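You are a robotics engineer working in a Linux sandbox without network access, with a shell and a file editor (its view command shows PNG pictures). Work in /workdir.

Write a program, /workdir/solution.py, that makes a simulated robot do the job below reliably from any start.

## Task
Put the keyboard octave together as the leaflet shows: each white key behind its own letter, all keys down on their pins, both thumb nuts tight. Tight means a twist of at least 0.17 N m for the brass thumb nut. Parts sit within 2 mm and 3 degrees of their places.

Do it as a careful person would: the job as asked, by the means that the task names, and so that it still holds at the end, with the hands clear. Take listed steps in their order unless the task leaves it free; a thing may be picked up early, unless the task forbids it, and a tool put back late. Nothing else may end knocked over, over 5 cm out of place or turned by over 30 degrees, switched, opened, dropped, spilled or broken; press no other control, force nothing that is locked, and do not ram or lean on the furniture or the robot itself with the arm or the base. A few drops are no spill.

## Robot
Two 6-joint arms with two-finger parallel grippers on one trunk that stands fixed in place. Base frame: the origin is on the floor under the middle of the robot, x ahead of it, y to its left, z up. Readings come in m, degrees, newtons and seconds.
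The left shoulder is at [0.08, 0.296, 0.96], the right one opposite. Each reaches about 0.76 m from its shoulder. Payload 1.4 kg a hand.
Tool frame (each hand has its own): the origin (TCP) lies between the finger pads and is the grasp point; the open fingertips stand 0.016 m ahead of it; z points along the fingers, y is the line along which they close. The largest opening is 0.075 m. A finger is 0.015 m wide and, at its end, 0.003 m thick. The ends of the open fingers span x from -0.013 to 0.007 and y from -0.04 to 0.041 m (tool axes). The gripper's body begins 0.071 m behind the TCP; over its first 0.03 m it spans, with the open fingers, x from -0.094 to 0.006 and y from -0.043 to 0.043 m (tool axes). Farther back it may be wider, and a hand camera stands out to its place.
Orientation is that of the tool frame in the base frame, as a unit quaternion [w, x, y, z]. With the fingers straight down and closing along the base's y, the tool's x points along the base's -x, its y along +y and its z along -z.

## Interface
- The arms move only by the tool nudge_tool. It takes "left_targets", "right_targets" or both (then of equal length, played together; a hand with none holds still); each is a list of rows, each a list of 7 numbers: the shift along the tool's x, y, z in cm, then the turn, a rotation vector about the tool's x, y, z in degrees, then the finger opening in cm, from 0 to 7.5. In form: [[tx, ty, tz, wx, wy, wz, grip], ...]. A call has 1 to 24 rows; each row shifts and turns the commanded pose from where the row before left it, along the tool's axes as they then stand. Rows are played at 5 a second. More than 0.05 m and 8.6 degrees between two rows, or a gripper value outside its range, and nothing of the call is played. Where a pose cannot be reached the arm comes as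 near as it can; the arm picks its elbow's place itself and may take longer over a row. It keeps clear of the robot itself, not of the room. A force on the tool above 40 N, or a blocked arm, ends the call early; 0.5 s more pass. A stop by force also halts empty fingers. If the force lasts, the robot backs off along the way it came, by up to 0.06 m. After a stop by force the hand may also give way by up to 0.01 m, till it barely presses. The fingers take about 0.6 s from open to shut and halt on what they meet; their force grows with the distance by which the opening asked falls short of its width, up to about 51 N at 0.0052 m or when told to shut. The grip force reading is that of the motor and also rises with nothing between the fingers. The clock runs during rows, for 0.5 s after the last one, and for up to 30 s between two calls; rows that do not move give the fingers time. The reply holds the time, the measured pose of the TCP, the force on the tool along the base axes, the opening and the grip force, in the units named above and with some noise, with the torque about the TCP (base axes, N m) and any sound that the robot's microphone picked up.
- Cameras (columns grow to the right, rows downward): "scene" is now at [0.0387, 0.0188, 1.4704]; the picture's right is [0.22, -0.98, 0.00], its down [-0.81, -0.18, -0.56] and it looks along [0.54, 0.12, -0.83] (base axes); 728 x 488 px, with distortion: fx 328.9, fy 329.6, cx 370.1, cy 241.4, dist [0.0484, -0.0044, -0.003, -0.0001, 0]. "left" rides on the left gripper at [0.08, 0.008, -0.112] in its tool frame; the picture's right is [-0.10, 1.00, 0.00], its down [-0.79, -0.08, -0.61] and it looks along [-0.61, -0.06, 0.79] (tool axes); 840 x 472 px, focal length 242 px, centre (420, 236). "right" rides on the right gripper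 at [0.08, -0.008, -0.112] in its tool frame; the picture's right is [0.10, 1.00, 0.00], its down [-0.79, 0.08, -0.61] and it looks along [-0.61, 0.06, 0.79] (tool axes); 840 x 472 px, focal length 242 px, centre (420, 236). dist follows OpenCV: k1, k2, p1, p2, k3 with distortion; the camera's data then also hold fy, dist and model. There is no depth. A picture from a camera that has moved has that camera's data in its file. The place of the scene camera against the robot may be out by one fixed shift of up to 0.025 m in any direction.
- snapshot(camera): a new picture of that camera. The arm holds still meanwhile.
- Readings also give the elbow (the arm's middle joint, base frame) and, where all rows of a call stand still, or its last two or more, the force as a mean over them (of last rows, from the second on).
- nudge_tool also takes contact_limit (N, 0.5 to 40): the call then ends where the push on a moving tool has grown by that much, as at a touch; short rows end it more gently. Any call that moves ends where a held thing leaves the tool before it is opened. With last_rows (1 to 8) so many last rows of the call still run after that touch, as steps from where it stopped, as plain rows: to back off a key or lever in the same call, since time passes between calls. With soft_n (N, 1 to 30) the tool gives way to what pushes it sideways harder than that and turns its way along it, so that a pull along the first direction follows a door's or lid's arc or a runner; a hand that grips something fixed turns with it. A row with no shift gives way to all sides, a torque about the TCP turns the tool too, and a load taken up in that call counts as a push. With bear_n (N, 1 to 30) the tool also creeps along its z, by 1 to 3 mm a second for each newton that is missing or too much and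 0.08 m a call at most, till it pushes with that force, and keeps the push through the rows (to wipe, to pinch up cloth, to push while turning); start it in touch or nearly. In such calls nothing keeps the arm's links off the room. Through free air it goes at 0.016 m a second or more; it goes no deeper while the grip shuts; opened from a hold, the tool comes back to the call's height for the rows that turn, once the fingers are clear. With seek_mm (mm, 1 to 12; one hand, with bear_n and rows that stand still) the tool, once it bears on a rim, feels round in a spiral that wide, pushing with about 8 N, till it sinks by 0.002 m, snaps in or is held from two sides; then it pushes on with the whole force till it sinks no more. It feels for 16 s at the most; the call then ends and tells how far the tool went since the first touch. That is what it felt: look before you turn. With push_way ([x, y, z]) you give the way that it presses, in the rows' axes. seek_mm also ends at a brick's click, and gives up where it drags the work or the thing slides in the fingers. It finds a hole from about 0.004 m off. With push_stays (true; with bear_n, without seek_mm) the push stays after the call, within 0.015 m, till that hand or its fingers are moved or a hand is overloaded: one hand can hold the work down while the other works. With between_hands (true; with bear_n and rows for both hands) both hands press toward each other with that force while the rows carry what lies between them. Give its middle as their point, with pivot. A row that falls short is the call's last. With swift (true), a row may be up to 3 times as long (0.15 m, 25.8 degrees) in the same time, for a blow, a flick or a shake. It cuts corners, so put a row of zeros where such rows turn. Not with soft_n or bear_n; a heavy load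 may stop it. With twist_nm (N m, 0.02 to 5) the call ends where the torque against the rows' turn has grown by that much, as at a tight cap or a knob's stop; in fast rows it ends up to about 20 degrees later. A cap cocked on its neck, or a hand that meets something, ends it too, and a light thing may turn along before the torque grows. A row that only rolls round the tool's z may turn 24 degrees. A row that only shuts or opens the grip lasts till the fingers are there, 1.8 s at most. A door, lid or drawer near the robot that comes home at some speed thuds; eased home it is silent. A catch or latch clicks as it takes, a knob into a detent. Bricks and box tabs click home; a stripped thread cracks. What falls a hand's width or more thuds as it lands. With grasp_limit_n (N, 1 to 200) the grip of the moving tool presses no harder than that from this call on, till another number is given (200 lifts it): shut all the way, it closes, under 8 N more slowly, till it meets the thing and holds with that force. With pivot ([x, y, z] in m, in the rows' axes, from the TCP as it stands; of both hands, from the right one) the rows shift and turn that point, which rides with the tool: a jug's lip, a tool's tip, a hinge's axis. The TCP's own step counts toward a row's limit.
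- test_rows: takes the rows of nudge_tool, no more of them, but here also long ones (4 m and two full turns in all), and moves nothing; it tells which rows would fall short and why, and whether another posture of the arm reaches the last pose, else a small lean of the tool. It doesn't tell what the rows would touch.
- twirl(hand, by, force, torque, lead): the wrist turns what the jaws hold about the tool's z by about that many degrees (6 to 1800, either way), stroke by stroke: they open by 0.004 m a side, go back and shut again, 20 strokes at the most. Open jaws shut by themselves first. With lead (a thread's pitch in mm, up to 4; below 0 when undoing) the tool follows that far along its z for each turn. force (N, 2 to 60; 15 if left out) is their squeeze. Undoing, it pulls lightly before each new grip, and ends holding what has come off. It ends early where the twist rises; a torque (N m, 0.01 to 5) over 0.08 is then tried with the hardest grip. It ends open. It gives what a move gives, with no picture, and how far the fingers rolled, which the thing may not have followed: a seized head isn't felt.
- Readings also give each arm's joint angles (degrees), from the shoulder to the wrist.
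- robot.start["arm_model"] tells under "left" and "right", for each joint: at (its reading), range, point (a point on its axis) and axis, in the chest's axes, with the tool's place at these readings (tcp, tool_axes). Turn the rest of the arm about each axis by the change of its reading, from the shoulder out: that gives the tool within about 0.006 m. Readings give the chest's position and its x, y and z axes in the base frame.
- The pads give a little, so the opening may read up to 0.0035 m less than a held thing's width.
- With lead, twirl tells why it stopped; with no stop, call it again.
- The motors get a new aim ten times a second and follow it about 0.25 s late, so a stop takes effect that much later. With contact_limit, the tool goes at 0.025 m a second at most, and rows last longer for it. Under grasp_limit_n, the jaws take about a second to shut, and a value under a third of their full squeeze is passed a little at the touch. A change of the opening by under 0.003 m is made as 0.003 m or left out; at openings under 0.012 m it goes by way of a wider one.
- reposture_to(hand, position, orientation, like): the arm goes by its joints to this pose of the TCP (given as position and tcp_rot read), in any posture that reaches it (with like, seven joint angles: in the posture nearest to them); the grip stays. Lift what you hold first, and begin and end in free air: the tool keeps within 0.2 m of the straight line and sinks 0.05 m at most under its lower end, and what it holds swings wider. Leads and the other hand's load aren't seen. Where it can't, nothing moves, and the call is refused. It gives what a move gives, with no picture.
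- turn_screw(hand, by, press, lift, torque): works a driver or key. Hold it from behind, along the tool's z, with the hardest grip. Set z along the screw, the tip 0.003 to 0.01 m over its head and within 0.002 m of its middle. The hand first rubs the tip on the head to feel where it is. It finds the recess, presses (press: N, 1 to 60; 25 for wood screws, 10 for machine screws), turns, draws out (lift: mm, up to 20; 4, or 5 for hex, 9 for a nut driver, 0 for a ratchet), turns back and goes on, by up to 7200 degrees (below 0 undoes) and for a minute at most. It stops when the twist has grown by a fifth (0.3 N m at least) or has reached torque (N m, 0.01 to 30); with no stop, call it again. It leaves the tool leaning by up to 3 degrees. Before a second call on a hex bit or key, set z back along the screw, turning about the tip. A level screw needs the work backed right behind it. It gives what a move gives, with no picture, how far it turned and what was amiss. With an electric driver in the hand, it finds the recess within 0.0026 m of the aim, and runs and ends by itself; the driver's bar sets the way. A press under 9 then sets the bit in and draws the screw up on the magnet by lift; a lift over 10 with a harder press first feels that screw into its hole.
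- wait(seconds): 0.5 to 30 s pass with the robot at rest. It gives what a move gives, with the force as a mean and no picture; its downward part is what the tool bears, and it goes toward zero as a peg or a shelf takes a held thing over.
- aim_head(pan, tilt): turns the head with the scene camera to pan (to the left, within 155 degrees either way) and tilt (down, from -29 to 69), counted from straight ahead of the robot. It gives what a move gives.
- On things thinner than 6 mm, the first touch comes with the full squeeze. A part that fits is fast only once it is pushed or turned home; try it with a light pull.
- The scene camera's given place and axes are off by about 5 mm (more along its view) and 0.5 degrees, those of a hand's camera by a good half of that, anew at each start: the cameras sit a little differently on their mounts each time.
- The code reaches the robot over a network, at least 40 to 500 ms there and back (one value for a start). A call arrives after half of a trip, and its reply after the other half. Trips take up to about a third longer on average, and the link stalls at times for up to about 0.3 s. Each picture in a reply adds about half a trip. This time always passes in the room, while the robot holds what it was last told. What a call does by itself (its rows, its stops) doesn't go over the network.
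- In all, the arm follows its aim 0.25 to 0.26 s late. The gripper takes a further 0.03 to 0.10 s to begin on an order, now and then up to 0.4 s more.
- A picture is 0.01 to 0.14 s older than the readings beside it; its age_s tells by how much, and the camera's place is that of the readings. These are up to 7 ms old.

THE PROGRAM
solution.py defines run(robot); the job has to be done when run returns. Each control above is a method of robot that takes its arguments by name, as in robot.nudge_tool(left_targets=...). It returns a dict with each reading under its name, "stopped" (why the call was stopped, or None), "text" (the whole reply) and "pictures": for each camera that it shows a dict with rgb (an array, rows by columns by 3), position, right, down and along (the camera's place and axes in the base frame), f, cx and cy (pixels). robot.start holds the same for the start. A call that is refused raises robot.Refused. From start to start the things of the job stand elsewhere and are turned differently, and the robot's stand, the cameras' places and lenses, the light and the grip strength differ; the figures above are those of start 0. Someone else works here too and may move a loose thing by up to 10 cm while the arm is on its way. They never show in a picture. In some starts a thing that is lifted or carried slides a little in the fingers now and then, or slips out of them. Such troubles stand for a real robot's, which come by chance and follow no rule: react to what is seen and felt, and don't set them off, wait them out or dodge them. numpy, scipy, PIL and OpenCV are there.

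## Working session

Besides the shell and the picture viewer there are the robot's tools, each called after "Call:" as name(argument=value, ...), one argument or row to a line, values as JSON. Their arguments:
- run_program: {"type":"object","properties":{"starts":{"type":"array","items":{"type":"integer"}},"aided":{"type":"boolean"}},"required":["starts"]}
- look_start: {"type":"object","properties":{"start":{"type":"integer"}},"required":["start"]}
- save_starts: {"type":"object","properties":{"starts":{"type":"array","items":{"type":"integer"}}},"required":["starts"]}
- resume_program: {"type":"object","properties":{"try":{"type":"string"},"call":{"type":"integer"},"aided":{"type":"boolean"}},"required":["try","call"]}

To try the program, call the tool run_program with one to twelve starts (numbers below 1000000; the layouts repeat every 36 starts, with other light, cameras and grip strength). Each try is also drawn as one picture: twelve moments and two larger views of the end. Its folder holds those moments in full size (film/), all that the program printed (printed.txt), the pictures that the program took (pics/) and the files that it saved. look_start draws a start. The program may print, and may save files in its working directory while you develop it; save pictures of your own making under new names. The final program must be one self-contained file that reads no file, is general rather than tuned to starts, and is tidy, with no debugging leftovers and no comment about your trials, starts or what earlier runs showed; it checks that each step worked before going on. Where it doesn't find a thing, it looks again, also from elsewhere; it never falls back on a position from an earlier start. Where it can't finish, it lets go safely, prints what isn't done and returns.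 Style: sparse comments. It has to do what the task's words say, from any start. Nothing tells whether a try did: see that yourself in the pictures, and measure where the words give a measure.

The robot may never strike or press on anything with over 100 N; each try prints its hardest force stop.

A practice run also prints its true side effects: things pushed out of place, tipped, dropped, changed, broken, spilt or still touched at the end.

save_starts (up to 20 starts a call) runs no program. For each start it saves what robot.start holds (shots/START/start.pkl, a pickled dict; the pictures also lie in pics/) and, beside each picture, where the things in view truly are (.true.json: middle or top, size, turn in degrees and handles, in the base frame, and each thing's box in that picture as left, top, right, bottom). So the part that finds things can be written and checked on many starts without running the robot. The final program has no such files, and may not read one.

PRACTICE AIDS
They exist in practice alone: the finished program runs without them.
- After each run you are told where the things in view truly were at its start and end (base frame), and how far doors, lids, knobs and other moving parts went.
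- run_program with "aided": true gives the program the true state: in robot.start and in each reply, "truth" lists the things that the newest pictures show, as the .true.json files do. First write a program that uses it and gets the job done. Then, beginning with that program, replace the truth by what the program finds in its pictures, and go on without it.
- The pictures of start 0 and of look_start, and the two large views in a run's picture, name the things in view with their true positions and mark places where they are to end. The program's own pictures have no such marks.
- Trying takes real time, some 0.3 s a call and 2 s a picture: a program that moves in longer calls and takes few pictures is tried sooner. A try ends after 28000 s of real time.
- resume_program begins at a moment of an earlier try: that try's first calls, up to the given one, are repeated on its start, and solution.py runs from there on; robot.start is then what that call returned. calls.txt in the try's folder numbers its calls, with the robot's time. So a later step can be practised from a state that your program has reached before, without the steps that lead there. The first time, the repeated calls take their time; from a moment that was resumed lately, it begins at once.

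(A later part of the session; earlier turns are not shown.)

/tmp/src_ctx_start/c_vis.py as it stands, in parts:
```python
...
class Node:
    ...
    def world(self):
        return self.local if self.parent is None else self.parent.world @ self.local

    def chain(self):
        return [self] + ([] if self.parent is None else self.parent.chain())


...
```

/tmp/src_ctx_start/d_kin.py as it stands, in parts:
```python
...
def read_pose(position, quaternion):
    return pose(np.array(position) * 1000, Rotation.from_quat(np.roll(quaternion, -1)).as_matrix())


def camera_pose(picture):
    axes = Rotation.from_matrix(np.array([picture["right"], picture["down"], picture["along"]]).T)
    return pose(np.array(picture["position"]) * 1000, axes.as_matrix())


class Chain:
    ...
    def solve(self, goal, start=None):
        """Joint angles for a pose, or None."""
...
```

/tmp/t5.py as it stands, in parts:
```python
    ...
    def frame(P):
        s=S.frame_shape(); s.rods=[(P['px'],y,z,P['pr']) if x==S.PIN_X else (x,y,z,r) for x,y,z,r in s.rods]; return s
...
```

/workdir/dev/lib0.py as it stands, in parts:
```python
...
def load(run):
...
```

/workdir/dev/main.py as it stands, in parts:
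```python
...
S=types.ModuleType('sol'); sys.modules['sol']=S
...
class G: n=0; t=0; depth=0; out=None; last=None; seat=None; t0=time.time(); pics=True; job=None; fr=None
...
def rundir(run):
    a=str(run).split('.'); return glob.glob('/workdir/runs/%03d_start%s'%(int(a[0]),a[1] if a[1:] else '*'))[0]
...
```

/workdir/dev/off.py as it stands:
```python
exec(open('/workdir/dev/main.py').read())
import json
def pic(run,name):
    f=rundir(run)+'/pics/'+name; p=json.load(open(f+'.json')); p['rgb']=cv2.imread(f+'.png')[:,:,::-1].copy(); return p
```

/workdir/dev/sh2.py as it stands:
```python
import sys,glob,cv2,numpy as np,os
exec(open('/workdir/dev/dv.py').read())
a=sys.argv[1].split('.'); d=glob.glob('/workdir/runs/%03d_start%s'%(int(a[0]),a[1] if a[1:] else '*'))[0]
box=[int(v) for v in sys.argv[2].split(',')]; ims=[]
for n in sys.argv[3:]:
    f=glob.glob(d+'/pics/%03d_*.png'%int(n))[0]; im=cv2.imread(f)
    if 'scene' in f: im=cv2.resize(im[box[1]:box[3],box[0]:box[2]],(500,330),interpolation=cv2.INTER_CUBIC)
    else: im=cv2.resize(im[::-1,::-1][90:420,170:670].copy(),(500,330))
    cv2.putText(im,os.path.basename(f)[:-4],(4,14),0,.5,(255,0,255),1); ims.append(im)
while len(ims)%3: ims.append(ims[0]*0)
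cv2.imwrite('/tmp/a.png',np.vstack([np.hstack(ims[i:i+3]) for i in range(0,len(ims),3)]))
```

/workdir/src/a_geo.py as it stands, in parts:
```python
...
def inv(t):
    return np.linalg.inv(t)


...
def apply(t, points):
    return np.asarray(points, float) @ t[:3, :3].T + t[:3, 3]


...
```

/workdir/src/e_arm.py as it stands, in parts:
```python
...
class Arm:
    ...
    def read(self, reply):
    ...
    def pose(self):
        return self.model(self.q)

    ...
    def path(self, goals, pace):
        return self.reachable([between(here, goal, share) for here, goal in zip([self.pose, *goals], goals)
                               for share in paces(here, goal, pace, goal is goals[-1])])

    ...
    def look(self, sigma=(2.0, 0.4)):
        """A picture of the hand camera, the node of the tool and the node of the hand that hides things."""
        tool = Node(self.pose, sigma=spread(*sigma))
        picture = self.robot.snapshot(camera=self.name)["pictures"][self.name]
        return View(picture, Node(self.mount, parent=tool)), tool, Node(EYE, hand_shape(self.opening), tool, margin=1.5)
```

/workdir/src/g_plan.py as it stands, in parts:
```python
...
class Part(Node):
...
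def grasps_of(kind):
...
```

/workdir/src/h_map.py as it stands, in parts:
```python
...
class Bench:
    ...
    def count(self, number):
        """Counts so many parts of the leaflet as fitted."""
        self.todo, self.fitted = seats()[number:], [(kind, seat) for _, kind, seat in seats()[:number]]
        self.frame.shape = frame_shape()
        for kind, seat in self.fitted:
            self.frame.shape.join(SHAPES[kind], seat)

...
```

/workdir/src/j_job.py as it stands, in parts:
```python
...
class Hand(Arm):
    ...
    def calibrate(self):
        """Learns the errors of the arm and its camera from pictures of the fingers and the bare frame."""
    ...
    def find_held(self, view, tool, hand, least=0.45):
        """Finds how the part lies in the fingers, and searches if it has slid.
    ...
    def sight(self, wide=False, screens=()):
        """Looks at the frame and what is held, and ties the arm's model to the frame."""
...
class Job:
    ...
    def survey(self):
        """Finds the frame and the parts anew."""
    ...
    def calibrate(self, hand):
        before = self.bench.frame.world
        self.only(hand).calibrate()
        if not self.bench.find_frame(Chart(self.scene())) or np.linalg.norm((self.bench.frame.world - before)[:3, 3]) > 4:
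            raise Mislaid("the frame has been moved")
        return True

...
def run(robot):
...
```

View /tmp/b.png

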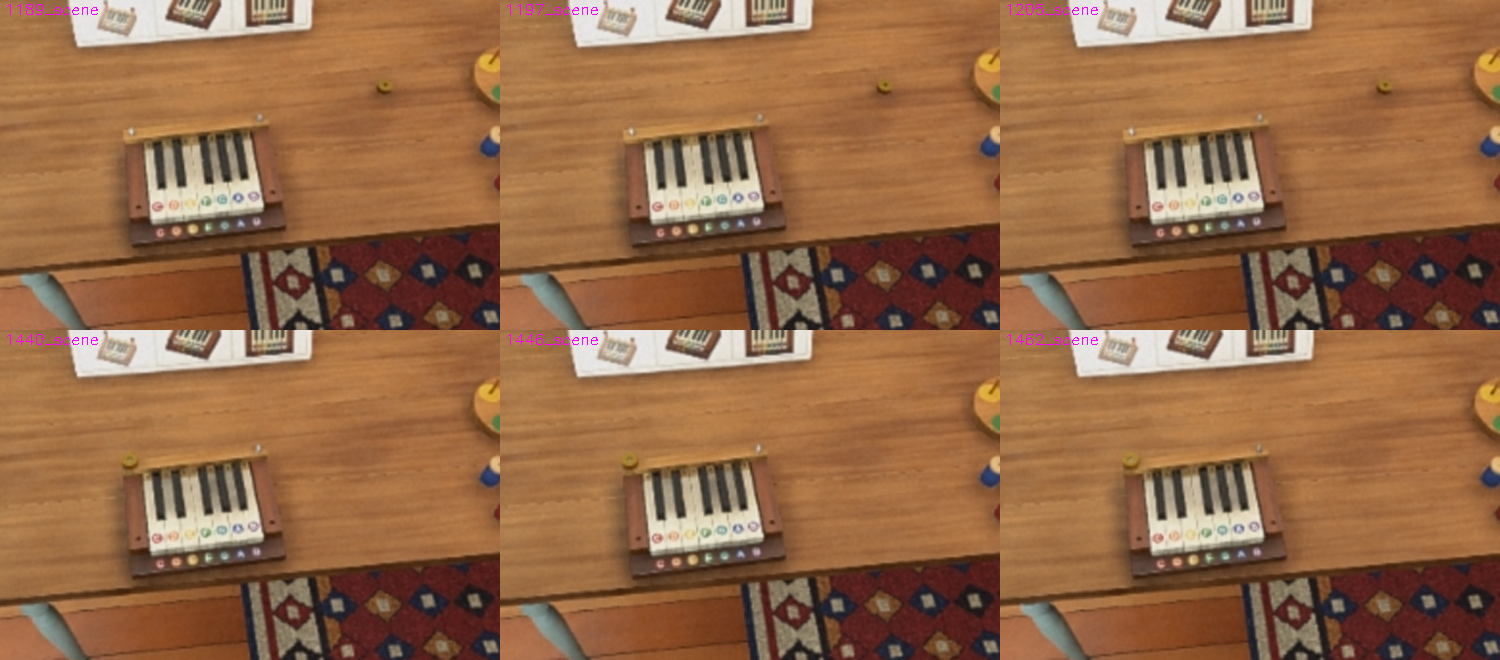

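```bash
cd /workdir && for s in 34 35 36 37 38 39 40 41 42 43 44 45; do echo "== $s"; grep -A8 -E " tighten (left|right)" runs/035_start$s/trace.txt | grep -E "tighten|stroke=|inspect=" | cut -c1-120; done
```

```text
== 34
 704 1150  tighten left tilt 20 60..-100
 706 1155   inspect= [ 0.09  0.06  5.04  0.14  0.25 -0.  ] 0.97
 708 1158   inspect= [ 0.15  0.07  5.88  0.05  0.86 -0.  ] 0.97
 711 1168   stroke= [-0.59 -0.3   1.64  0.   -0.05  0.39] tq 0.01 open 22.4
 713 1173   stroke= [-0.51 -1.5   1.84 -0.35  0.1  -0.29] tq -0.02 open 40.3
 716 1183   stroke= [-0.71 -0.73  1.63 -0.26 -0.09  0.31] tq 0.06 open 22.7
 718 1188   stroke= [-0.81 -1.55  1.56 -0.25  0.02 -0.33] tq 0.01 open 39.7
 829 1434  tighten right tilt 20 105..-55
 831 1439   inspect= [ 0.02  0.03  5.82 -0.11  1.01  0.  ] 0.98
 833 1442   inspect= [ 0.18 -0.08  6.49  0.1   1.16 -0.  ] 0.99
 837 1452   stroke= [ 0.49 -0.05  0.72 -0.13 -0.19  0.18] tq 0.04 open 22.4
 839 1458   stroke= [ 1.04 -0.71  2.85 -0.23 -0.11 -0.09] tq -0.05 open 39.4
 844 1469   stroke= [-0.53 -0.18 -0.67 -0.31  0.04  0.43] tq 0.05 open 22.1
 846 1474   stroke= [ 1.28 -2.    6.91 -0.62 -0.1  -0.26] tq -0.03 open 40.3
== 35
 639  983  tighten left tilt 28 55..-105
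 642  989   inspect= [-0.02  0.01  6.53 -0.12 -0.68 -0.  ] 0.97
 644  992   inspect= [-0.19  0.18  6.03 -0.21 -0.87 -0.01] 0.90
 648 1004   stroke= [ 1.08 -1.5   0.1  -0.32  0.   -0.06] tq 0.00 open 22.2
 650 1010   stroke= [-0.04  0.89 -1.75  0.39  0.06 -0.04] tq 0.05 open 40.2
 653 1021   stroke= [ 2.84 -1.47 -1.86 -0.32  0.06 -0.26] tq 0.01 open 22.6
 655 1028   stroke= [ 0.8   1.06 -1.    0.39 -0.05 -0.  ] tq -0.01 open 39.8
 834 1414  tighten right tilt 12 110..-80
 836 1418   inspect= [-0.   -0.    6.3   0.05 -0.29  0.  ] 0.99
 838 1421   inspect= [-0.01 -0.09  5.91  0.09  0.37 -0.  ] 0.97
 843 1432   stroke= [ 2.17 -0.01  4.58  0.   -0.06  0.25] tq -0.02 open 22.2
 845 1438   stroke= [-1.53  1.88 -0.57  0.47 -0.06 -0.47] tq -0.08 open 40.2
 850 1448   stroke= [ 0.93 -0.86 -0.8  -0.11  0.13  0.2 ] tq 0.09 open 22.6
 852 1454   stroke= [-1.21  0.69 -0.93  0.31 -0.07 -0.52] tq -0.06 open 39.8
== 36
 709 1333  tighten left tilt 20 100..-110
 711 1338   inspect= [-0.05  0.06  5.09  0.15  0.85 -0.  ] 0.97
 713 1341   inspect= [ 0.01  0.14  5.83  0.22 -0.54  0.  ] 0.99
 717 1353   stroke= [-0.08 -0.36  0.27 -0.09  0.2   0.31] tq 0.03 open 22.6
 719 1358   stroke= [ 0.23 -1.04  1.12 -0.17 -0.12 -0.47] tq -0.06 open 39.6
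 722 1368   stroke= [-1.07 -0.8  -0.05 -0.19  0.48  0.74] tq 0.08 open 22.3
 724 1374   stroke= [-0.28 -0.92  0.3  -0.09 -0.06 -0.29] tq -0.05 open 40.3
 831 1608  tighten left tilt 36 40..-100
 834 1614   inspect= [ 0.01  0.02  6.39  0.1  -0.12  0.  ] 0.94
 836 1618   inspect= [ 0.02  0.2   6.05 -0.16  0.18 -0.  ] 0.94
 839 1630   stroke= [ 0.59 -0.75 -0.03 -0.26  0.18  0.07] tq -0.02 open 22.3
 841 1637   stroke= [ 0.35  0.54  2.37 -0.13 -0.02 -0.02] tq -0.10 open 40.3
 846 1649   stroke= [ 1.61 -0.71  0.27 -0.34 -0.12  0.01] tq -0.02 open 22.3
 848 1656   stroke= [ 0.27 -1.19  4.89 -0.45  0.04 -0.16] tq -0.03 open 40.3
== 37
 738 1200  tighten left tilt 12 95..-110
 740 1205   inspect= [ 0.02  0.02  5.57  0.09 -0.59  0.  ] 1.00
 742 1208   inspect= [-0.21  0.11  4.93 -0.01 -0.43 -0.  ] 0.95
 746 1218   stroke= [ 0.21  0.05  0.06 -0.07 -0.12  0.45] tq 0.07 open 22.7
 748 1223   stroke= [-0.2  -1.1   0.75 -0.08 -0.08 -0.35] tq -0.07 open 39.8
 751 1230   stroke= [-0.73 -0.3  -1.38 -0.15  0.19  0.6 ] tq 0.08 open 22.7
 753 1236   stroke= [ 1.02 -0.08  1.02 -0.07 -0.21 -0.12] tq -0.09 open 39.8
 857 1440  tighten right tilt 36 105..-40
 859 1443   inspect= [-0.02  0.01  5.59  0.04  0.27  0.  ] 0.97
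 861 1447   inspect= [-0.24 -0.05  5.64 -0.05  0.07 -0.  ] 0.96
 864 1458   stroke= [-1.98 -0.63  2.2  -0.6   0.2   0.79] tq 0.13 open 22.2
 866 1465   stroke= [ 0.05 -1.16 -0.37 -0.01  0.24 -0.11] tq 0.03 open 40.3
 872 1478   stroke= [-2.48 -1.11  1.41 -0.63  0.12  1.1 ] tq 0.09 open 22.5
 874 1485   stroke= [-0.02  3.43 -2.21  0.62  0.19 -0.1 ] tq -0.16 open 40.5
== 38
 865 1705  tighten left tilt 36 45..-95
 868 1712   inspect= [ 0.01  0.07  5.01 -0.03  0.67  0.  ] 0.99
 870 1716   inspect= [-0.06  0.17  5.61 -0.01  0.78  0.  ] 0.89
 875 1731   stroke= [ 1.78 -1.79 -4.09 -0.79  0.36  0.3 ] tq 0.07 open 22.7
 877 1738   stroke= [ 0.99 -3.49  4.84 -0.8  -0.19  0.05] tq -0.03 open 39.6
 878 1738   inspect= [-0.06  0.25  5.09 -0.09  0.73 -0.  ] 0.87
1029 2149  tighten right tilt 12 105..-70
1031 2153   inspect= [-0.01 -0.01  6.72  0.01  0.01  0.  ] 1.00
1033 2158   inspect= [-0.02  0.06  7.16  0.04 -0.06  0.  ] 0.99
1038 2170   stroke= [-0.34 -1.28  1.68 -0.24  0.19  0.59] tq 0.08 open 22.7
1040 2175   stroke= [ 1.08  1.42 -1.    0.07 -0.03 -0.29] tq -0.06 open 39.6
1042 2181   stroke= [ 0.37 -1.28  0.71 -0.23 -0.19  0.51] tq 0.06 open 22.3
1044 2187   stroke= [ 0.93 -1.    3.1  -0.17  0.03 -0.2 ] tq -0.05 open 40.3
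== 39
 716 1403  tighten left tilt 12 100..-110
 718 1408   inspect= [ 0.02  0.04  5.85  0.09 -1.29  0.  ] 1.00
 720 1412   inspect= [-0.15  0.2   5.22  0.   -0.14  0.  ] 1.00
 725 1423   stroke= [ 1.59  1.38 -0.4   0.34 -0.42  0.62] tq 0.08 open 22.6
 727 1429   stroke= [-0.07 -0.08 -0.16 -0.13  0.05 -0.29] tq -0.07 open 39.8
 732 1440   stroke= [ 1.18  2.07  1.33  0.48 -0.48  0.73] tq 0.12 open 22.6
 734 1445   stroke= [ 0.05  1.07 -0.93 -0.05  0.01 -0.31] tq -0.07 open 39.8
 829 1658  tighten right tilt 28 110..-35
 831 1662   inspect= [-0.02 -0.    6.1   0.2   0.83  0.  ] 1.00
 833 1667   inspect= [-0.01  0.07  6.39  0.27  0.55  0.  ] 1.00
 838 1681   stroke= [-6.34 -6.04 -4.12 -1.6   1.12  0.98] tq -0.04 open 22.6
 840 1688   stroke= [ 0.49 -0.18  2.22 -0.24  0.06 -0.12] tq -0.09 open 39.8
 841 1688   inspect= [0.   0.05 6.   0.31 0.63 0.  ] 1.00
== 40
 771 1500  tighten left tilt 12 100..-110
 773 1505   inspect= [-0.02  0.07  5.12 -0.01  1.2   0.  ] 1.00
 775 1509   inspect= [ 0.09  0.28  4.23 -0.22  0.66  0.  ] 1.00
 780 1521   stroke= [-0.07  0.03  1.8  -0.04 -0.45  0.91] tq 0.06 open 22.6
 782 1527   stroke= [-0.06  0.12  1.18 -0.12  0.04 -0.3 ] tq -0.02 open 40.5
 785 1536   stroke= [ 0.36 -0.13 -0.81 -0.12 -0.55  0.41] tq 0.09 open 22.4
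 787 1543   stroke= [ 0.48  0.12  0.86  0.03 -0.05 -0.17] tq -0.05 open 40.3
 883 1782  tighten left tilt 36 40..-100
 886 1788   inspect= [-0.04 -0.01  6.85  0.04  0.67 -0.  ] 0.95
 888 1793   inspect= [ 0.    0.1   6.73 -0.06 -0.23 -0.  ] 0.91
 891 1806   stroke= [ 1.54 -1.21 -0.27 -0.23  0.17  0.26] tq 0.01 open 22.2
 893 1814   stroke= [-0.68  0.16  1.43 -0.12  0.05 -0.05] tq -0.09 open 40.3
 899 1828   stroke= [ 2.52 -1.05 -2.99 -0.22  0.15  0.43] tq 0.09 open 22.6
 901 1836   stroke= [ 0.35 -3.63  6.89 -0.94  0.05 -0.06] tq -0.11 open 39.7
== 41
 619 1117  tighten left tilt 12 100..-110
 621 1123   inspect= [-0.02  0.06  5.46 -0.03  0.62  0.  ] 1.00
 623 1126   inspect= [ 0.06  0.16  5.24 -0.29 -0.15 -0.  ] 0.99
 628 1140   stroke= [-0.67  0.18  1.47  0.16 -0.21  0.51] tq 0.06 open 22.3
 630 1145   stroke= [-0.54 -0.35  1.85 -0.16  0.19 -0.31] tq -0.08 open 40.1
 634 1156   stroke= [-2.43  0.26  0.19  0.24  0.09  0.63] tq 0.06 open 22.3
 636 1162   stroke= [-1.23 -1.01  1.83 -0.3   0.16 -0.29] tq -0.11 open 40.3
 761 1447  tighten left tilt 36 35..-95
 764 1454   inspect= [-0.    0.01  5.42  0.11  0.72 -0.  ] 0.95
 766 1458   inspect= [-0.07  0.01  5.88 -0.    0.42  0.  ] 0.93
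 770 1470   stroke= [-0.01 -2.11  0.83 -0.27  0.23 -0.21] tq 0.13 open 22.3
 772 1477   stroke= [ 1.26 -1.51  3.19 -0.38  0.06  0.07] tq -0.02 open 40.1
 777 1489   stroke= [ 0.64 -3.37 -1.04 -0.57  0.51 -0.32] tq -0.06 open 22.7
 779 1496   stroke= [ 0.41 -1.58  2.22 -0.21  0.16 -0.26] tq -0.00 open 39.7
== 42
 693 1250  tighten left tilt 12 75..-110
 695 1256   inspect= [ 0.   -0.01  6.81  0.08  1.82 -0.  ] 0.91
 697 1259   inspect= [ 0.03  0.01  6.24  0.1  -0.6   0.  ] 0.90
 702 1270   stroke= [ 1.56 -0.49 -1.96 -0.34 -0.42  0.67] tq 0.04 open 22.3
 704 1275   stroke= [ 0.98  2.32 -3.58  0.76 -0.29 -0.43] tq -0.07 open 40.3
 707 1283   stroke= [ 1.11 -0.7  -1.66 -0.29 -0.39  0.46] tq 0.08 open 22.4
 709 1288   stroke= [ 0.07 -1.79  0.43 -0.2   0.02 -0.38] tq -0.08 open 39.4
 819 1526  tighten right tilt 12 110..-90
 821 1530   inspect= [ 0.    0.01  6.15  0.06  0.44 -0.  ] 0.99
 823 1534   inspect= [ 0.    0.03  5.85 -0.16  0.22  0.  ] 0.98
 827 1545   stroke= [ 0.63 -0.61  0.2  -0.16  0.05  0.32] tq 0.05 open 22.4
 829 1550   stroke= [-0.75 -0.36  0.44  0.01 -0.   -0.43] tq -0.07 open 40.5
 832 1559   stroke= [ 1.49  0.2  -0.36 -0.05 -0.1   0.02] tq -0.00 open 22.8
 834 1564   stroke= [-0.94 -1.42  0.59  0.09 -0.01 -0.38] tq 0.02 open 39.8
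== 43
 624 1213  tighten left tilt 12 90..-110
 626 1218   inspect= [-0.02  0.01  5.96  0.14  1.52 -0.  ] 1.00
 628 1221   inspect= [ 0.06 -0.05  4.8   0.12  1.09 -0.  ] 0.97
 633 1234   stroke= [ 0.11  0.06  0.64 -0.11 -0.14  0.56] tq 0.11 open 22.1
 635 1240   stroke= [ 0.25 -0.04  0.75  0.03 -0.2  -0.38] tq -0.04 open 40.1
 638 1250   stroke= [-0.11  0.51  0.89 -0.17 -0.02  0.52] tq 0.03 open 22.8
 640 1256   stroke= [ 0.54 -0.24  0.9  -0.   -0.14 -0.36] tq -0.04 open 39.8
 729 1479  tighten right tilt 12 110..-85
 731 1483   inspect= [-0.02  0.    6.35 -0.12  1.49  0.  ] 1.00
 733 1487   inspect= [-0.01  0.04  5.34 -0.01  1.15  0.  ] 1.00
 736 1497   stroke= [ 0.09 -0.29 -2.15 -0.1  -0.05  0.28] tq 0.03 open 22.4
 738 1502   stroke= [ 0.57 -1.01  2.52 -0.29 -0.06 -0.38] tq -0.04 open 40.5
 743 1514   stroke= [ 1.27  0.27  0.55 -0.07 -0.48  0.27] tq -0.00 open 22.8
 745 1520   stroke= [ 0.6  -0.45  3.03 -0.37 -0.17 -0.52] tq -0.07 open 39.8
== 44
 943 1496  tighten left tilt 12 105..-110
 945 1501   inspect= [-0.    0.05  6.39 -0.02  0.53  0.  ] 1.00
 947 1504   inspect= [ 0.1   0.11  5.55 -0.14  0.14  0.  ] 1.00
 951 1514   stroke= [ 0.91  0.37 -0.06  0.07 -0.31  0.68] tq 0.05 open 22.6
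 953 1519   stroke= [-0.96 -0.62  1.64 -0.23  0.16 -0.26] tq -0.06 open 39.8
 957 1528   stroke= [-0.46  0.72 -0.1   0.04 -0.09  0.89] tq 0.09 open 22.8
 959 1533   stroke= [-1.21 -1.33  1.46 -0.35  0.13 -0.19] tq -0.06 open 39.8
1068 1752  tighten left tilt 36 30..-95
1071 1759   inspect= [-0.02 -0.01  6.9   0.06 -0.43  0.  ] 0.96
1073 1762   inspect= [-0.02  0.18  6.35 -0.04  0.07  0.  ] 0.87
1078 1774   stroke= [ 2.01 -1.83 -0.13 -0.44 -0.01  0.06] tq 0.01 open 22.5
1080 1780   stroke= [-0.1   0.51  1.89 -0.17 -0.01 -0.26] tq -0.10 open 40.5
1081 1780   inspect= [-0.02  0.02  5.79  0.04 -0.41  0.  ] 0.90
== 45
 643 1137  tighten left tilt 12 90..-110
 645 1142   inspect= [-0.01 -0.02  5.92 -0.04  0.79  0.  ] 1.00
 647 1145   inspect= [ 0.03  0.15  5.4   0.03  0.46 -0.  ] 0.97
 649 1154   stroke= [ 0.01 -1.27  0.12 -0.19 -0.22  0.61] tq 0.05 open 22.6
 651 1160   stroke= [-0.85 -1.65  2.74 -0.52  0.14 -0.36] tq -0.08 open 39.7
 656 1169   stroke= [-0.44 -1.48 -4.56 -0.58  0.03  0.76] tq 0.02 open 22.6
 658 1175   stroke= [-0.1  -0.37 -1.51  0.    0.04 -0.32] tq -0.10 open 40.6
 756 1392  tighten right tilt 28 100..-50
 758 1396   inspect= [ 0.    0.03  6.45 -0.13  0.22  0.  ] 0.97
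 760 1400   inspect= [ 0.05 -0.02  6.13 -0.18 -0.24 -0.  ] 0.98
 764 1411   stroke= [-0.45 -0.31  1.28 -0.29 -0.09  0.55] tq 0.07 open 22.3
 766 1417   stroke= [ 1.17 -0.81  2.19 -0.12  0.   -0.27] tq -0.10 open 40.3
 770 1428   stroke= [-1.25  0.08 -0.21 -0.35  0.27  0.36] tq 0.03 open 22.3
 772 1434   stroke= [ 0.98 -1.17  1.99 -0.27  0.1  -0.1 ] tq -0.02 open 40.3
```

```bash
cd /workdir && for s in 46 54; do echo == $s; ls runs/036_start$s/pics/*.png | sed 's/.*\///; s/.png//' | sort -n | tail -62 | tr '\n' ' '; echo;  grep -n reposture runs/036_start$s/calls.txt | tr '\n' ';'; done; cat dev/lib0.py | head -60
```

```text
== 46
723_right 726_right 729_right 733_right 738_right 742_right 746_right 750_right 755_right 757_right 760_right 764_right 766_right 771_right 773_right 775_right 786_scene 789_right 791_right 795_right 797_right 809_right 820_right 824_right 826_right 829_right 831_right 836_right 838_right 840_right 844_right 847_right 859_right 871_right 877_right 883_right 890_left 892_left 900_left 942_left 951_scene 954_left 956_left 965_left 990_left 1018_left 1038_left 1051_scene 1053_right 1055_right 1062_right 1064_right 1071_right 1073_right 1076_right 1081_right 1083_right 1089_right 1108_right 1129_right 1161_right 1174_scene 
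1:1 0.9 s reposture_to;2:2 1.8 s reposture_to;729:729 1317.0 s reposture_to;852:852 1533.2 s reposture_to;975:975 1819.3 s reposture_to;1096:1096 2093.8 s reposture_to;== 54
778_right 783_left 785_left 790_left 797_scene 800_left 802_left 810_left 812_left 820_left 822_left 831_left 834_left 847_scene 850_right 852_right 857_right 859_right 871_right 882_right 894_right 905_right 916_right 921_right 925_right 927_right 929_right 931_right 935_right 941_right 946_left 948_left 962_scene 965_left 967_left 973_left 975_left 984_left 989_left 992_left 997_left 1003_left 1005_left 1028_left 1051_left 1075_left 1088_scene 1090_right 1092_right 1097_right 1099_right 1111_right 1122_right 1125_right 1133_left 1135_left 1148_left 1160_left 1186_left 1213_left 1222_left 1234_scene 
1:1 0.9 s reposture_to;2:2 1.8 s reposture_to;740:740 1255.6 s reposture_to;1011:1011 1849.9 s reposture_to;1156:1156 2151.5 s reposture_to;import numpy as np, time, pickle, os
from scipy.spatial.transform import Rotation as Rot
def q2R(q): return Rot.from_quat([q[1],q[2],q[3],q[0]]).as_matrix()
def R2q(R):
    q=Rot.from_matrix(R).as_quat(); return [q[3],q[0],q[1],q[2]]
def rv(v): return Rot.from_rotvec(v).as_matrix()
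def logR(R): return Rot.from_matrix(R).as_rotvec()
def Rz(a): return rv([0,0,np.radians(a)])
def Ry(a): return rv([0,np.radians(a),0])
def Rx(a): return rv([np.radians(a),0,0])
DOWN=np.diag([-1.,1,-1])
def ori(yaw,tilt): return Rz(yaw)@Ry(-tilt)@DOWN
J=[0,1,3,4,5,6]
class Kin:
    def __init__(s,m,chest):
        s.at=np.array(m['at'])[J]; s.rng=np.array(m['range'])[J]
        s.pt=np.array(m['point'])[J]+chest; s.ax=np.array(m['axis'],float)[J]; s.ax/=np.linalg.norm(s.ax,axis=1)[:,None]
        s.tcp=np.array(m['tcp'])+chest
        u,_,vt=np.linalg.svd(np.array(m['tool_axes']).T); s.R=u@vt
    def fk(s,q,jac=False):
        R=np.eye(3);t=np.zeros(3);A=[];P=[]
        for i in range(6):
            A.append(R@s.ax[i]);P.append(R@s.pt[i]+t)
            r=rv(s.ax[i]*np.radians(q[i]-s.at[i])); t=t+R@(s.pt[i]-r@s.pt[i]); R=R@r
        p=R@s.tcp+t
        if jac:
            A=np.array(A);P=np.array(P)
            return p,R@s.R,np.vstack([np.cross(A,p-P).T,A.T])
        return p,R@s.R
    def ik(s,p,R,q0=None):
        q=np.array(s.at if q0 is None else q0,float)
        for i in range(60):
            pp,RR,Jm=s.fk(q,True)
            e=np.r_[p-pp,0.2*logR(R@RR.T)]; Jm[3:]*=0.2
            if np.linalg.norm(e)<1e-5: break
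            d=np.linalg.solve(Jm.T@Jm+1e-5*np.eye(6),Jm.T@e); d*=min(1,0.4/np.abs(d).max())
            q=np.clip(q+np.degrees(d),s.rng[:,0],s.rng[:,1])
        return q,np.linalg.norm(e)
class Arm:
    def __init__(s,robot,h):
        s.r=robot;s.h=h;st=robot.start
        s.kin=Kin(st['arm_model'][h],np.array(st['chest position'])) if 'arm_model' in st else None
        s.read(st); s.cp=s.p.copy(); s.cR=s.R.copy(); s.g=s.open*100
    def read(s,r):
        h=s.h; s.last=r
        s.p=np.array(r[h+'_position']); s.R=q2R(r[h+'_tcp_rot']); s.open=r[h+'_opening']; s.f=np.array(r[h+'_force']); s.q=np.array(r[h+'_joint angles'])[J]
    def rows(s,p,R,g=None,step=0.03,astep=7,n=None):
        if g is not None: s.g=g
        g=min(7.5,s.g)
        w=logR(s.cR.T@R); d=p-s.cp
        if n is None: n=int(max(1,np.ceil(np.linalg.norm(d)/step),np.ceil(np.degrees(np.linalg.norm(w))/astep)))
        out=[]
        for i in range(n):
            out.append([*(100*s.cR.T@d/n),*np.degrees(w/n),g]); s.cR=s.cR@rv(w/n)
        s.cp=np.array(p,float); s.cR=R.copy()
        return [[float(x) for x in r] for r in out]
    def go(s,p,R,g=None,step=0.03,still=0,n=None,**kw):
        rows=s.rows(np.array(p,float),R,g,step,n=n)+[[0,0,0,0,0,0,float(min(7.5,s.g))]]*still
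        for i in range(0,len(rows),24):
            t=time.time()
```

```bash
cd /workdir && python dev/sh2.py 36.46 260,130,520,300 883 890 892 900 942 951 954 956 965 ; cp /tmp/a.png /tmp/b.png; python dev/sh2.py 36.54 260,130,520,300 941 946 948 962 965 967 973 984 997; python - <<'EOF'
import cv2,numpy as np
cv2.imwrite('/tmp/c.png',np.vstack([cv2.imread('/tmp/b.png'),cv2.imread('/tmp/a.png')]))
EOF
sed -n 60,120p dev/lib0.py
```

```text
            t=time.time()
            r=s.r.nudge_tool(**{s.h+'_targets':rows[i:i+24]},**kw); s.read(r); s.dt=time.time()-t
            if r['stopped']: print('STOP',r['stopped']); break
        return r
    def rep(s,tag=''):
        print(tag,s.h,'t',s.last['t'],'cmd',s.cp.round(4),'err mm',((s.p-s.cp)*1000).round(1),'deg',np.degrees(logR(s.R@s.cR.T)).round(2),'F',s.f,'q',s.q,'open',s.open,'pics',list(s.last.get('pictures',{})),'dt %.1f'%s.dt)
class Log:
    def __init__(s,robot):
        s.robot=robot; s.start=robot.start; s.Refused=robot.Refused; s.f=open('log.pkl','wb'); s.tag=''; s.put('start',{},robot.start)
    def put(s,name,kw,r):
        d={k:v for k,v in r.items() if k!='pictures'}
        d['pictures']={c:{k:v for k,v in p.items() if k!='rgb'} for c,p in r.get('pictures',{}).items()}
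        pickle.dump((name,kw,d,s.tag),s.f); s.f.flush()
    def __getattr__(s,name):
        fn=getattr(s.robot,name)
        def call(**kw):
            r=fn(**kw); s.put(name,kw,r); return r
        return call
def load(run):
    import glob,cv2
    d=glob.glob('/workdir/runs/%03d_*'%run)[0] if isinstance(run,int) else run
    f=open(d+'/log.pkl','rb'); out=[]
    while True:
        try: out.append(pickle.load(f))
        except Exception: break
    files={c:sorted(glob.glob(d+'/pics/*_%s.png'%c),key=lambda x:int(os.path.basename(x).split('_')[0])) for c in('left','right','scene')}
    for e in out:
        for c,p in e[2]['pictures'].items():
            p['file']=files[c].pop(0) if files[c] else None
    return out
```

View /tmp/c.png

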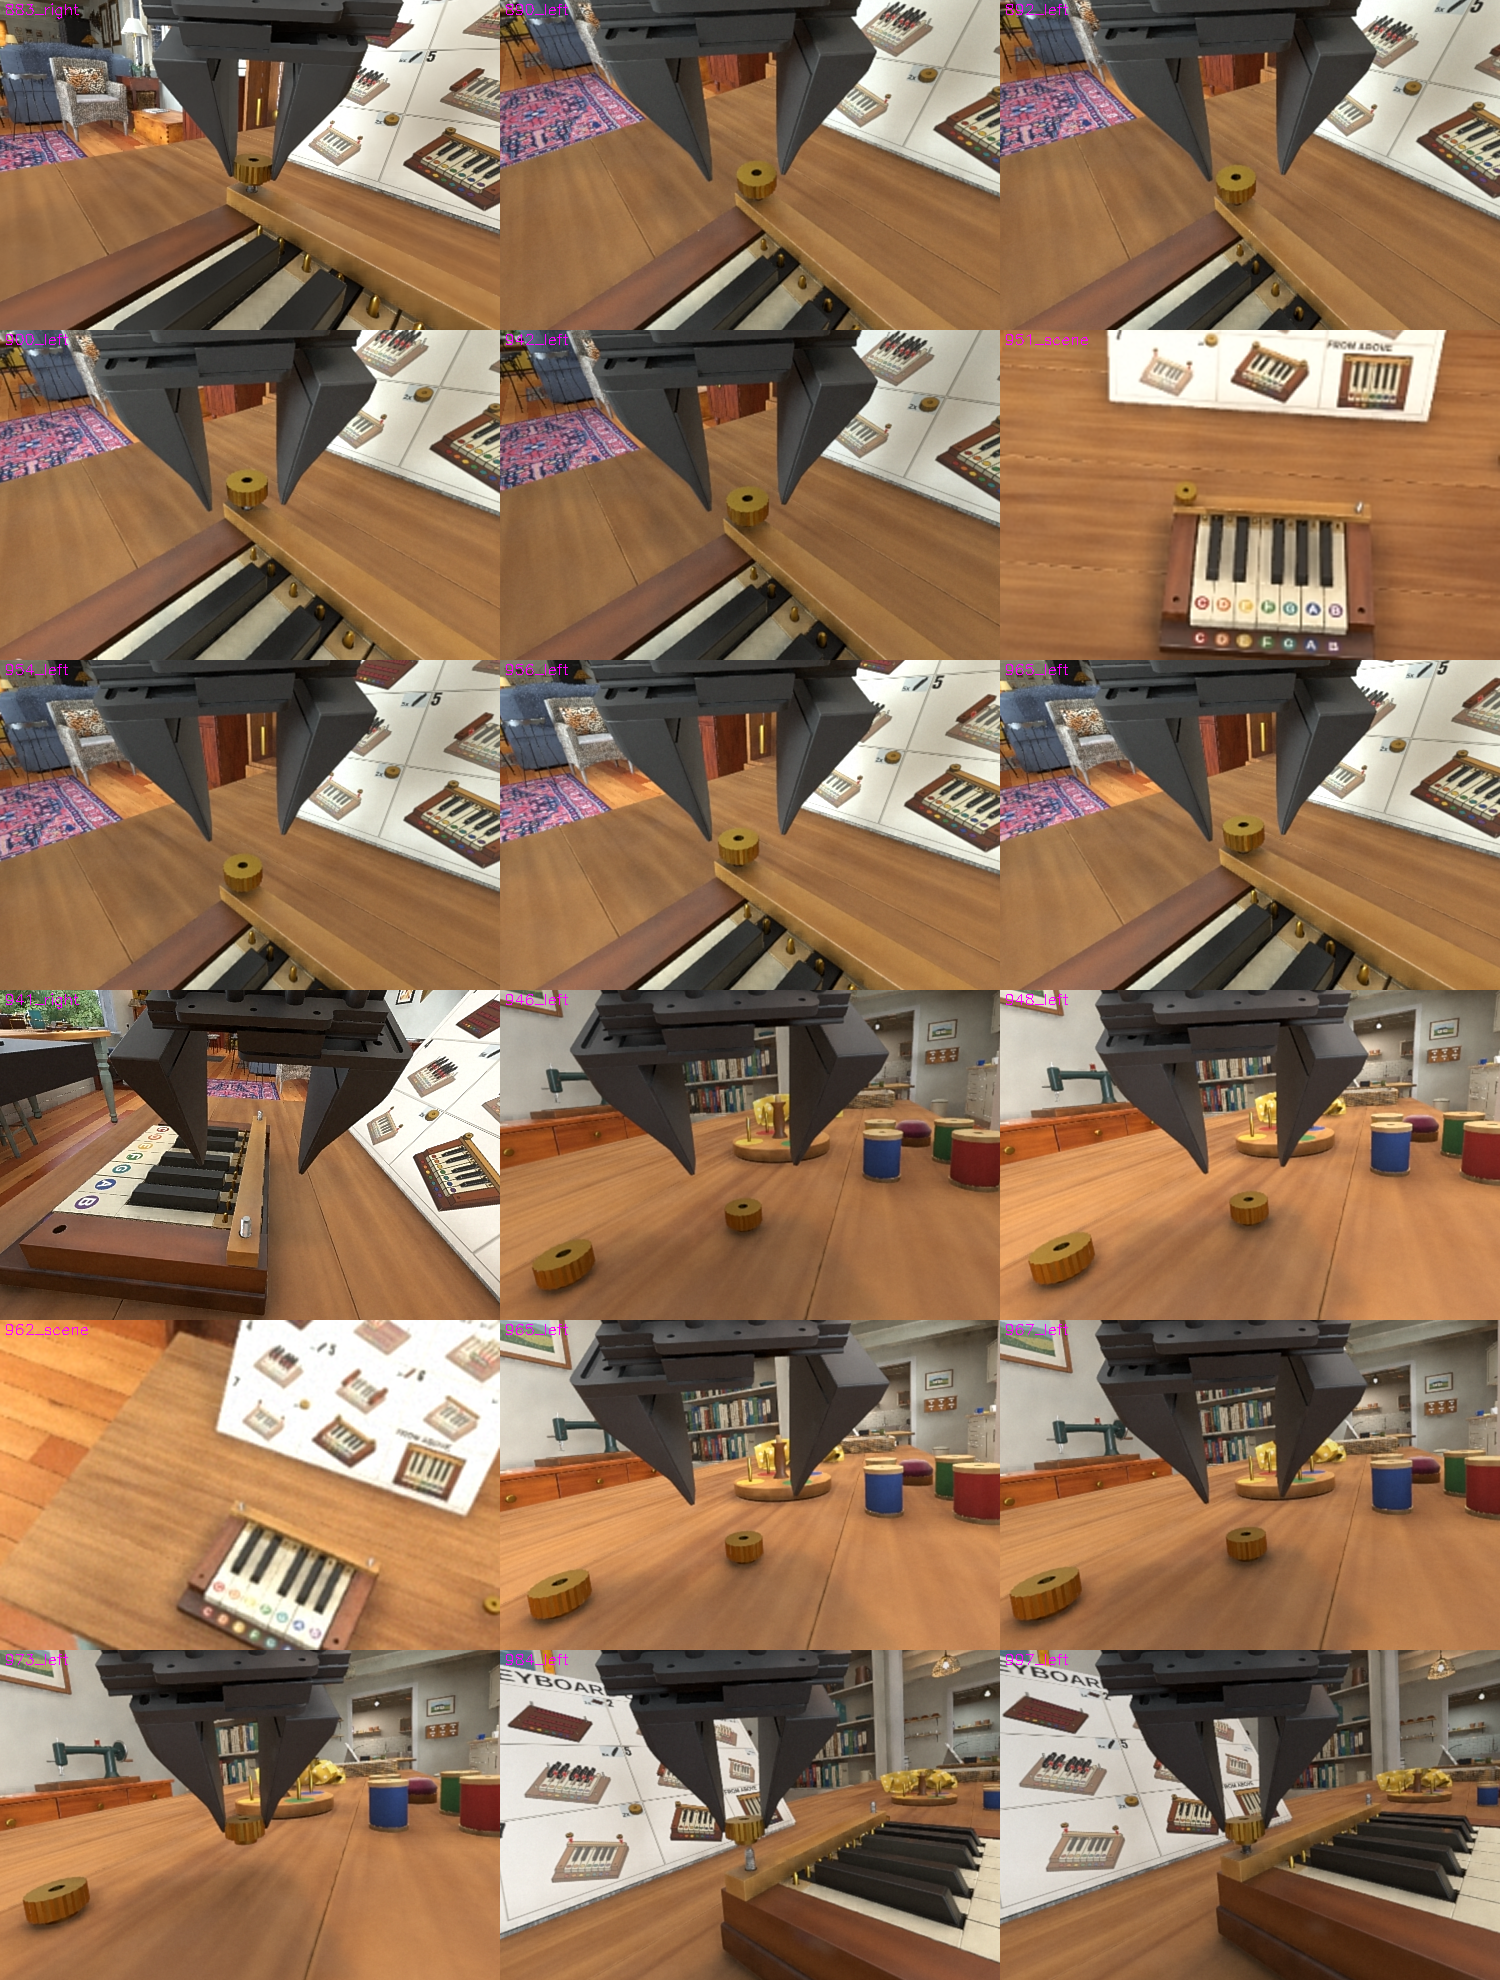

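Call:
save_starts(
  starts=[46,47,51,52,57],
)

```text
shots/46: start.pkl, pics/000_scene.true.json, pics/000_right.true.json, pics/000_left.true.json
shots/47: start.pkl, pics/000_scene.true.json, pics/000_right.true.json, pics/000_left.true.json
shots/51: start.pkl, pics/000_scene.true.json, pics/000_right.true.json, pics/000_left.true.json
shots/52: start.pkl, pics/000_scene.true.json, pics/000_right.true.json, pics/000_left.true.json
shots/57: start.pkl, pics/000_scene.true.json, pics/000_right.true.json, pics/000_left.true.json
```

```bash
cd /workdir && cat > dev/rp.py <<'EOF'
exec(open('/workdir/dev/off.py').read())
G.out=sys.stdout; os.makedirs('/tmp/rp',exist_ok=True); os.chdir('/tmp/rp')
class Fake:
    class Refused(Exception): pass
    def __init__(s,run):
        s.run=run; s.start=pickle.load(open('/workdir/shots/%s/start.pkl'%run.split('.')[1],'rb'))
        s.names=sorted((os.path.basename(f)[:-4] for f in glob.glob(rundir(run)+'/pics/*.png')),key=lambda n:int(n.split('_')[0]))
        s.next={}
    def pics(s,cam,a=1,b=1e9): return [n for n in s.names if n.endswith(cam) and a<=int(n.split('_')[0])<=b]
    def snapshot(s,camera): return {'pictures':{camera:pic(s.run,s.next[camera])}}
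    def aim_head(s,**k): pass
def at(h,name,opening=None):
    r=h.robot; st=r.start
    nominal=S.inv(S.read_pose(st[h.name+'_position'],st[h.name+'_tcp_rot']))@S.camera_pose(st['pictures'][h.name])
    h.q=h.chain.solve(S.camera_pose(pic(r.run,name))@S.inv(nominal)); r.next[h.name]=name
    if opening is not None: h.opening=opening
def setup(run):
    f='/tmp/rp/%s.pkl'%run
    if os.path.exists(f): return pickle.load(open(f,'rb'))
    r=Fake(run); job=S.Job(r)
    for h in job.hands: h.parked=True
    r.next['scene']=r.pics('scene')[0]; job.survey()
    for h in job.hands:
        it=iter(r.pics(h.name)[:6])
        h.swing=lambda *a,h=h,it=it: at(h,next(it),h.grip); h.park=lambda: None
        h.calibrate(); del h.swing,h.park; h.parked=True
    pickle.dump(job,open(f,'wb')); return job
def resurvey(job,name):
    job.robot.next['scene']=name
    for h in job.hands: h.parked=True
    job.survey()
EOF
cat > /tmp/r52.py <<'EOF'
exec(open('/workdir/dev/rp.py').read())
job=setup('36.52'); r=job.robot; print(r.pics('scene',1,540))
resurvey(job,r.pics('scene',1,540)[-1]); b=job.bench; b.count(8); h=job.hands[1]
seat=G.seat=b.frame.world@b.todo[0][2]
at(h,'402_right',9.4); print(S.tw(h.pose), np.degrees(np.arccos(-h.pose[2,2])))
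for g in S.grasps_of('black'):
    if g.final and g.tilt==42:
        h.fix=S.EYE; at(h,'402_right'); h.grasp=g; h.held=S.Part('black',S.inv(g.pose)); h.held.merit=1.0
        h.find_held(*h.look()); print(S.apply(g.pose,S.TIP),h.held.score,S.tw(g.pose@h.held.local))
        for n in r.pics('right',404,443):
            at(h,n); G.n=int(n[:3]); h.sight(wide=n[:3]=='404')
        break
EOF
python /tmp/r52.py
```

```text
   0    0  survey= frame [577.11  83.93   0.36] 0.87 A(627,253,-1)0.00 B(434,368,6)0.00 F(448,258,-3)0.00 D(645,406,-21)0.00 G(625,303,-2)0.00 C(444,310,2)0.00 E(470,424,2)0.00 black(412,-89,6)0.48 black(442,-175,0)0.40 black(480,-133,0)0.40 black(490,-298,-13)0.40 black(421,-213,4)0.39 rail(406,54,118)0.55 cheek(682,-238,100)0.65 cheek(615,-77,1)0.42 nut(608,-226,0)0.57 nut(540,-203,0)0.54 missing []
   0    0  calibrate= left off [ 0.42 -0.11  0.64 -2.6   0.48  0.16] base [-28.11  20.54   0.65   0.33  -0.25   0.06]
   0    0  calibrate= right off [ 0.75 -0.32  0.98 -1.29 -0.24 -2.58] base [-17.74   7.82   0.06  -0.19  -0.21  -0.21]
['007_scene', '027_scene', '048_scene', '107_scene', '150_scene']
   0    0  survey= frame [452.51  83.43  -1.2 ] 0.81 A(627,253,0)0.00 B(434,368,6)0.00 F(448,258,-3)0.00 G(625,304,-4)0.00 D(624,409,6)0.00 E(404,439,0)0.00 black(412,-89,5)0.49 black(442,-175,0)0.44 black(480,-133,0)0.41 black(421,-213,4)0.40 black(490,-298,-13)0.39 rail(590,346,0)0.61 cheek(682,-238,100)0.62 cheek(615,-77,1)0.42 nut(540,-203,0)0.54 nut(607,-226,0)0.52 missing ['C']
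[ 398.67 -215.09  802.37   -4.81  138.25    2.13] 41.686148290124486
[-22.    0.   17.5] 0.7663615925318708 [14.17  0.09  0.09  0.12  0.2  -0.02]
 404    0  sight= [-0.49  0.78 39.39  0.15  0.03 -0.36] fr 0.87 held 0.89 [14.17  0.09  0.2 ]
 406    0  sight= [ 0.27  1.05 27.69  0.24 -0.27  0.07] fr 0.88 held 0.88 [14.17  0.09  0.19]
 411    0  sight= [-0.34  0.47 18.5   0.03  0.03  0.1 ] fr 0.88 held 0.78 [14.17  0.09  0.19]
 414    0  sight= [ 0.    0.73  0.95  0.13 -0.31  0.46] fr 0.86 held 0.78 [14.17  0.09  0.19]
 423    0  sight= [ 0.21 -0.05  8.32  1.81 -4.43 -0.49] fr 0.85 held 0.58 [14.17  0.09  0.19]
 431    0  sight= [-0.75 -0.45 15.63  1.42 -5.07 -1.2 ] fr 0.90 held 0.68 [14.17  0.09  0.19]
 439    0  sight= [-1.25 -0.63 19.33  2.11 -5.54 -1.46] fr 0.88 held 0.71 [14.17  0.09  0.19]
 443    0  sight= [-0.26 -0.45 14.53  1.12 -6.68 -0.87] fr 0.88 held 0.64 [14.17  0.09  0.19]
```

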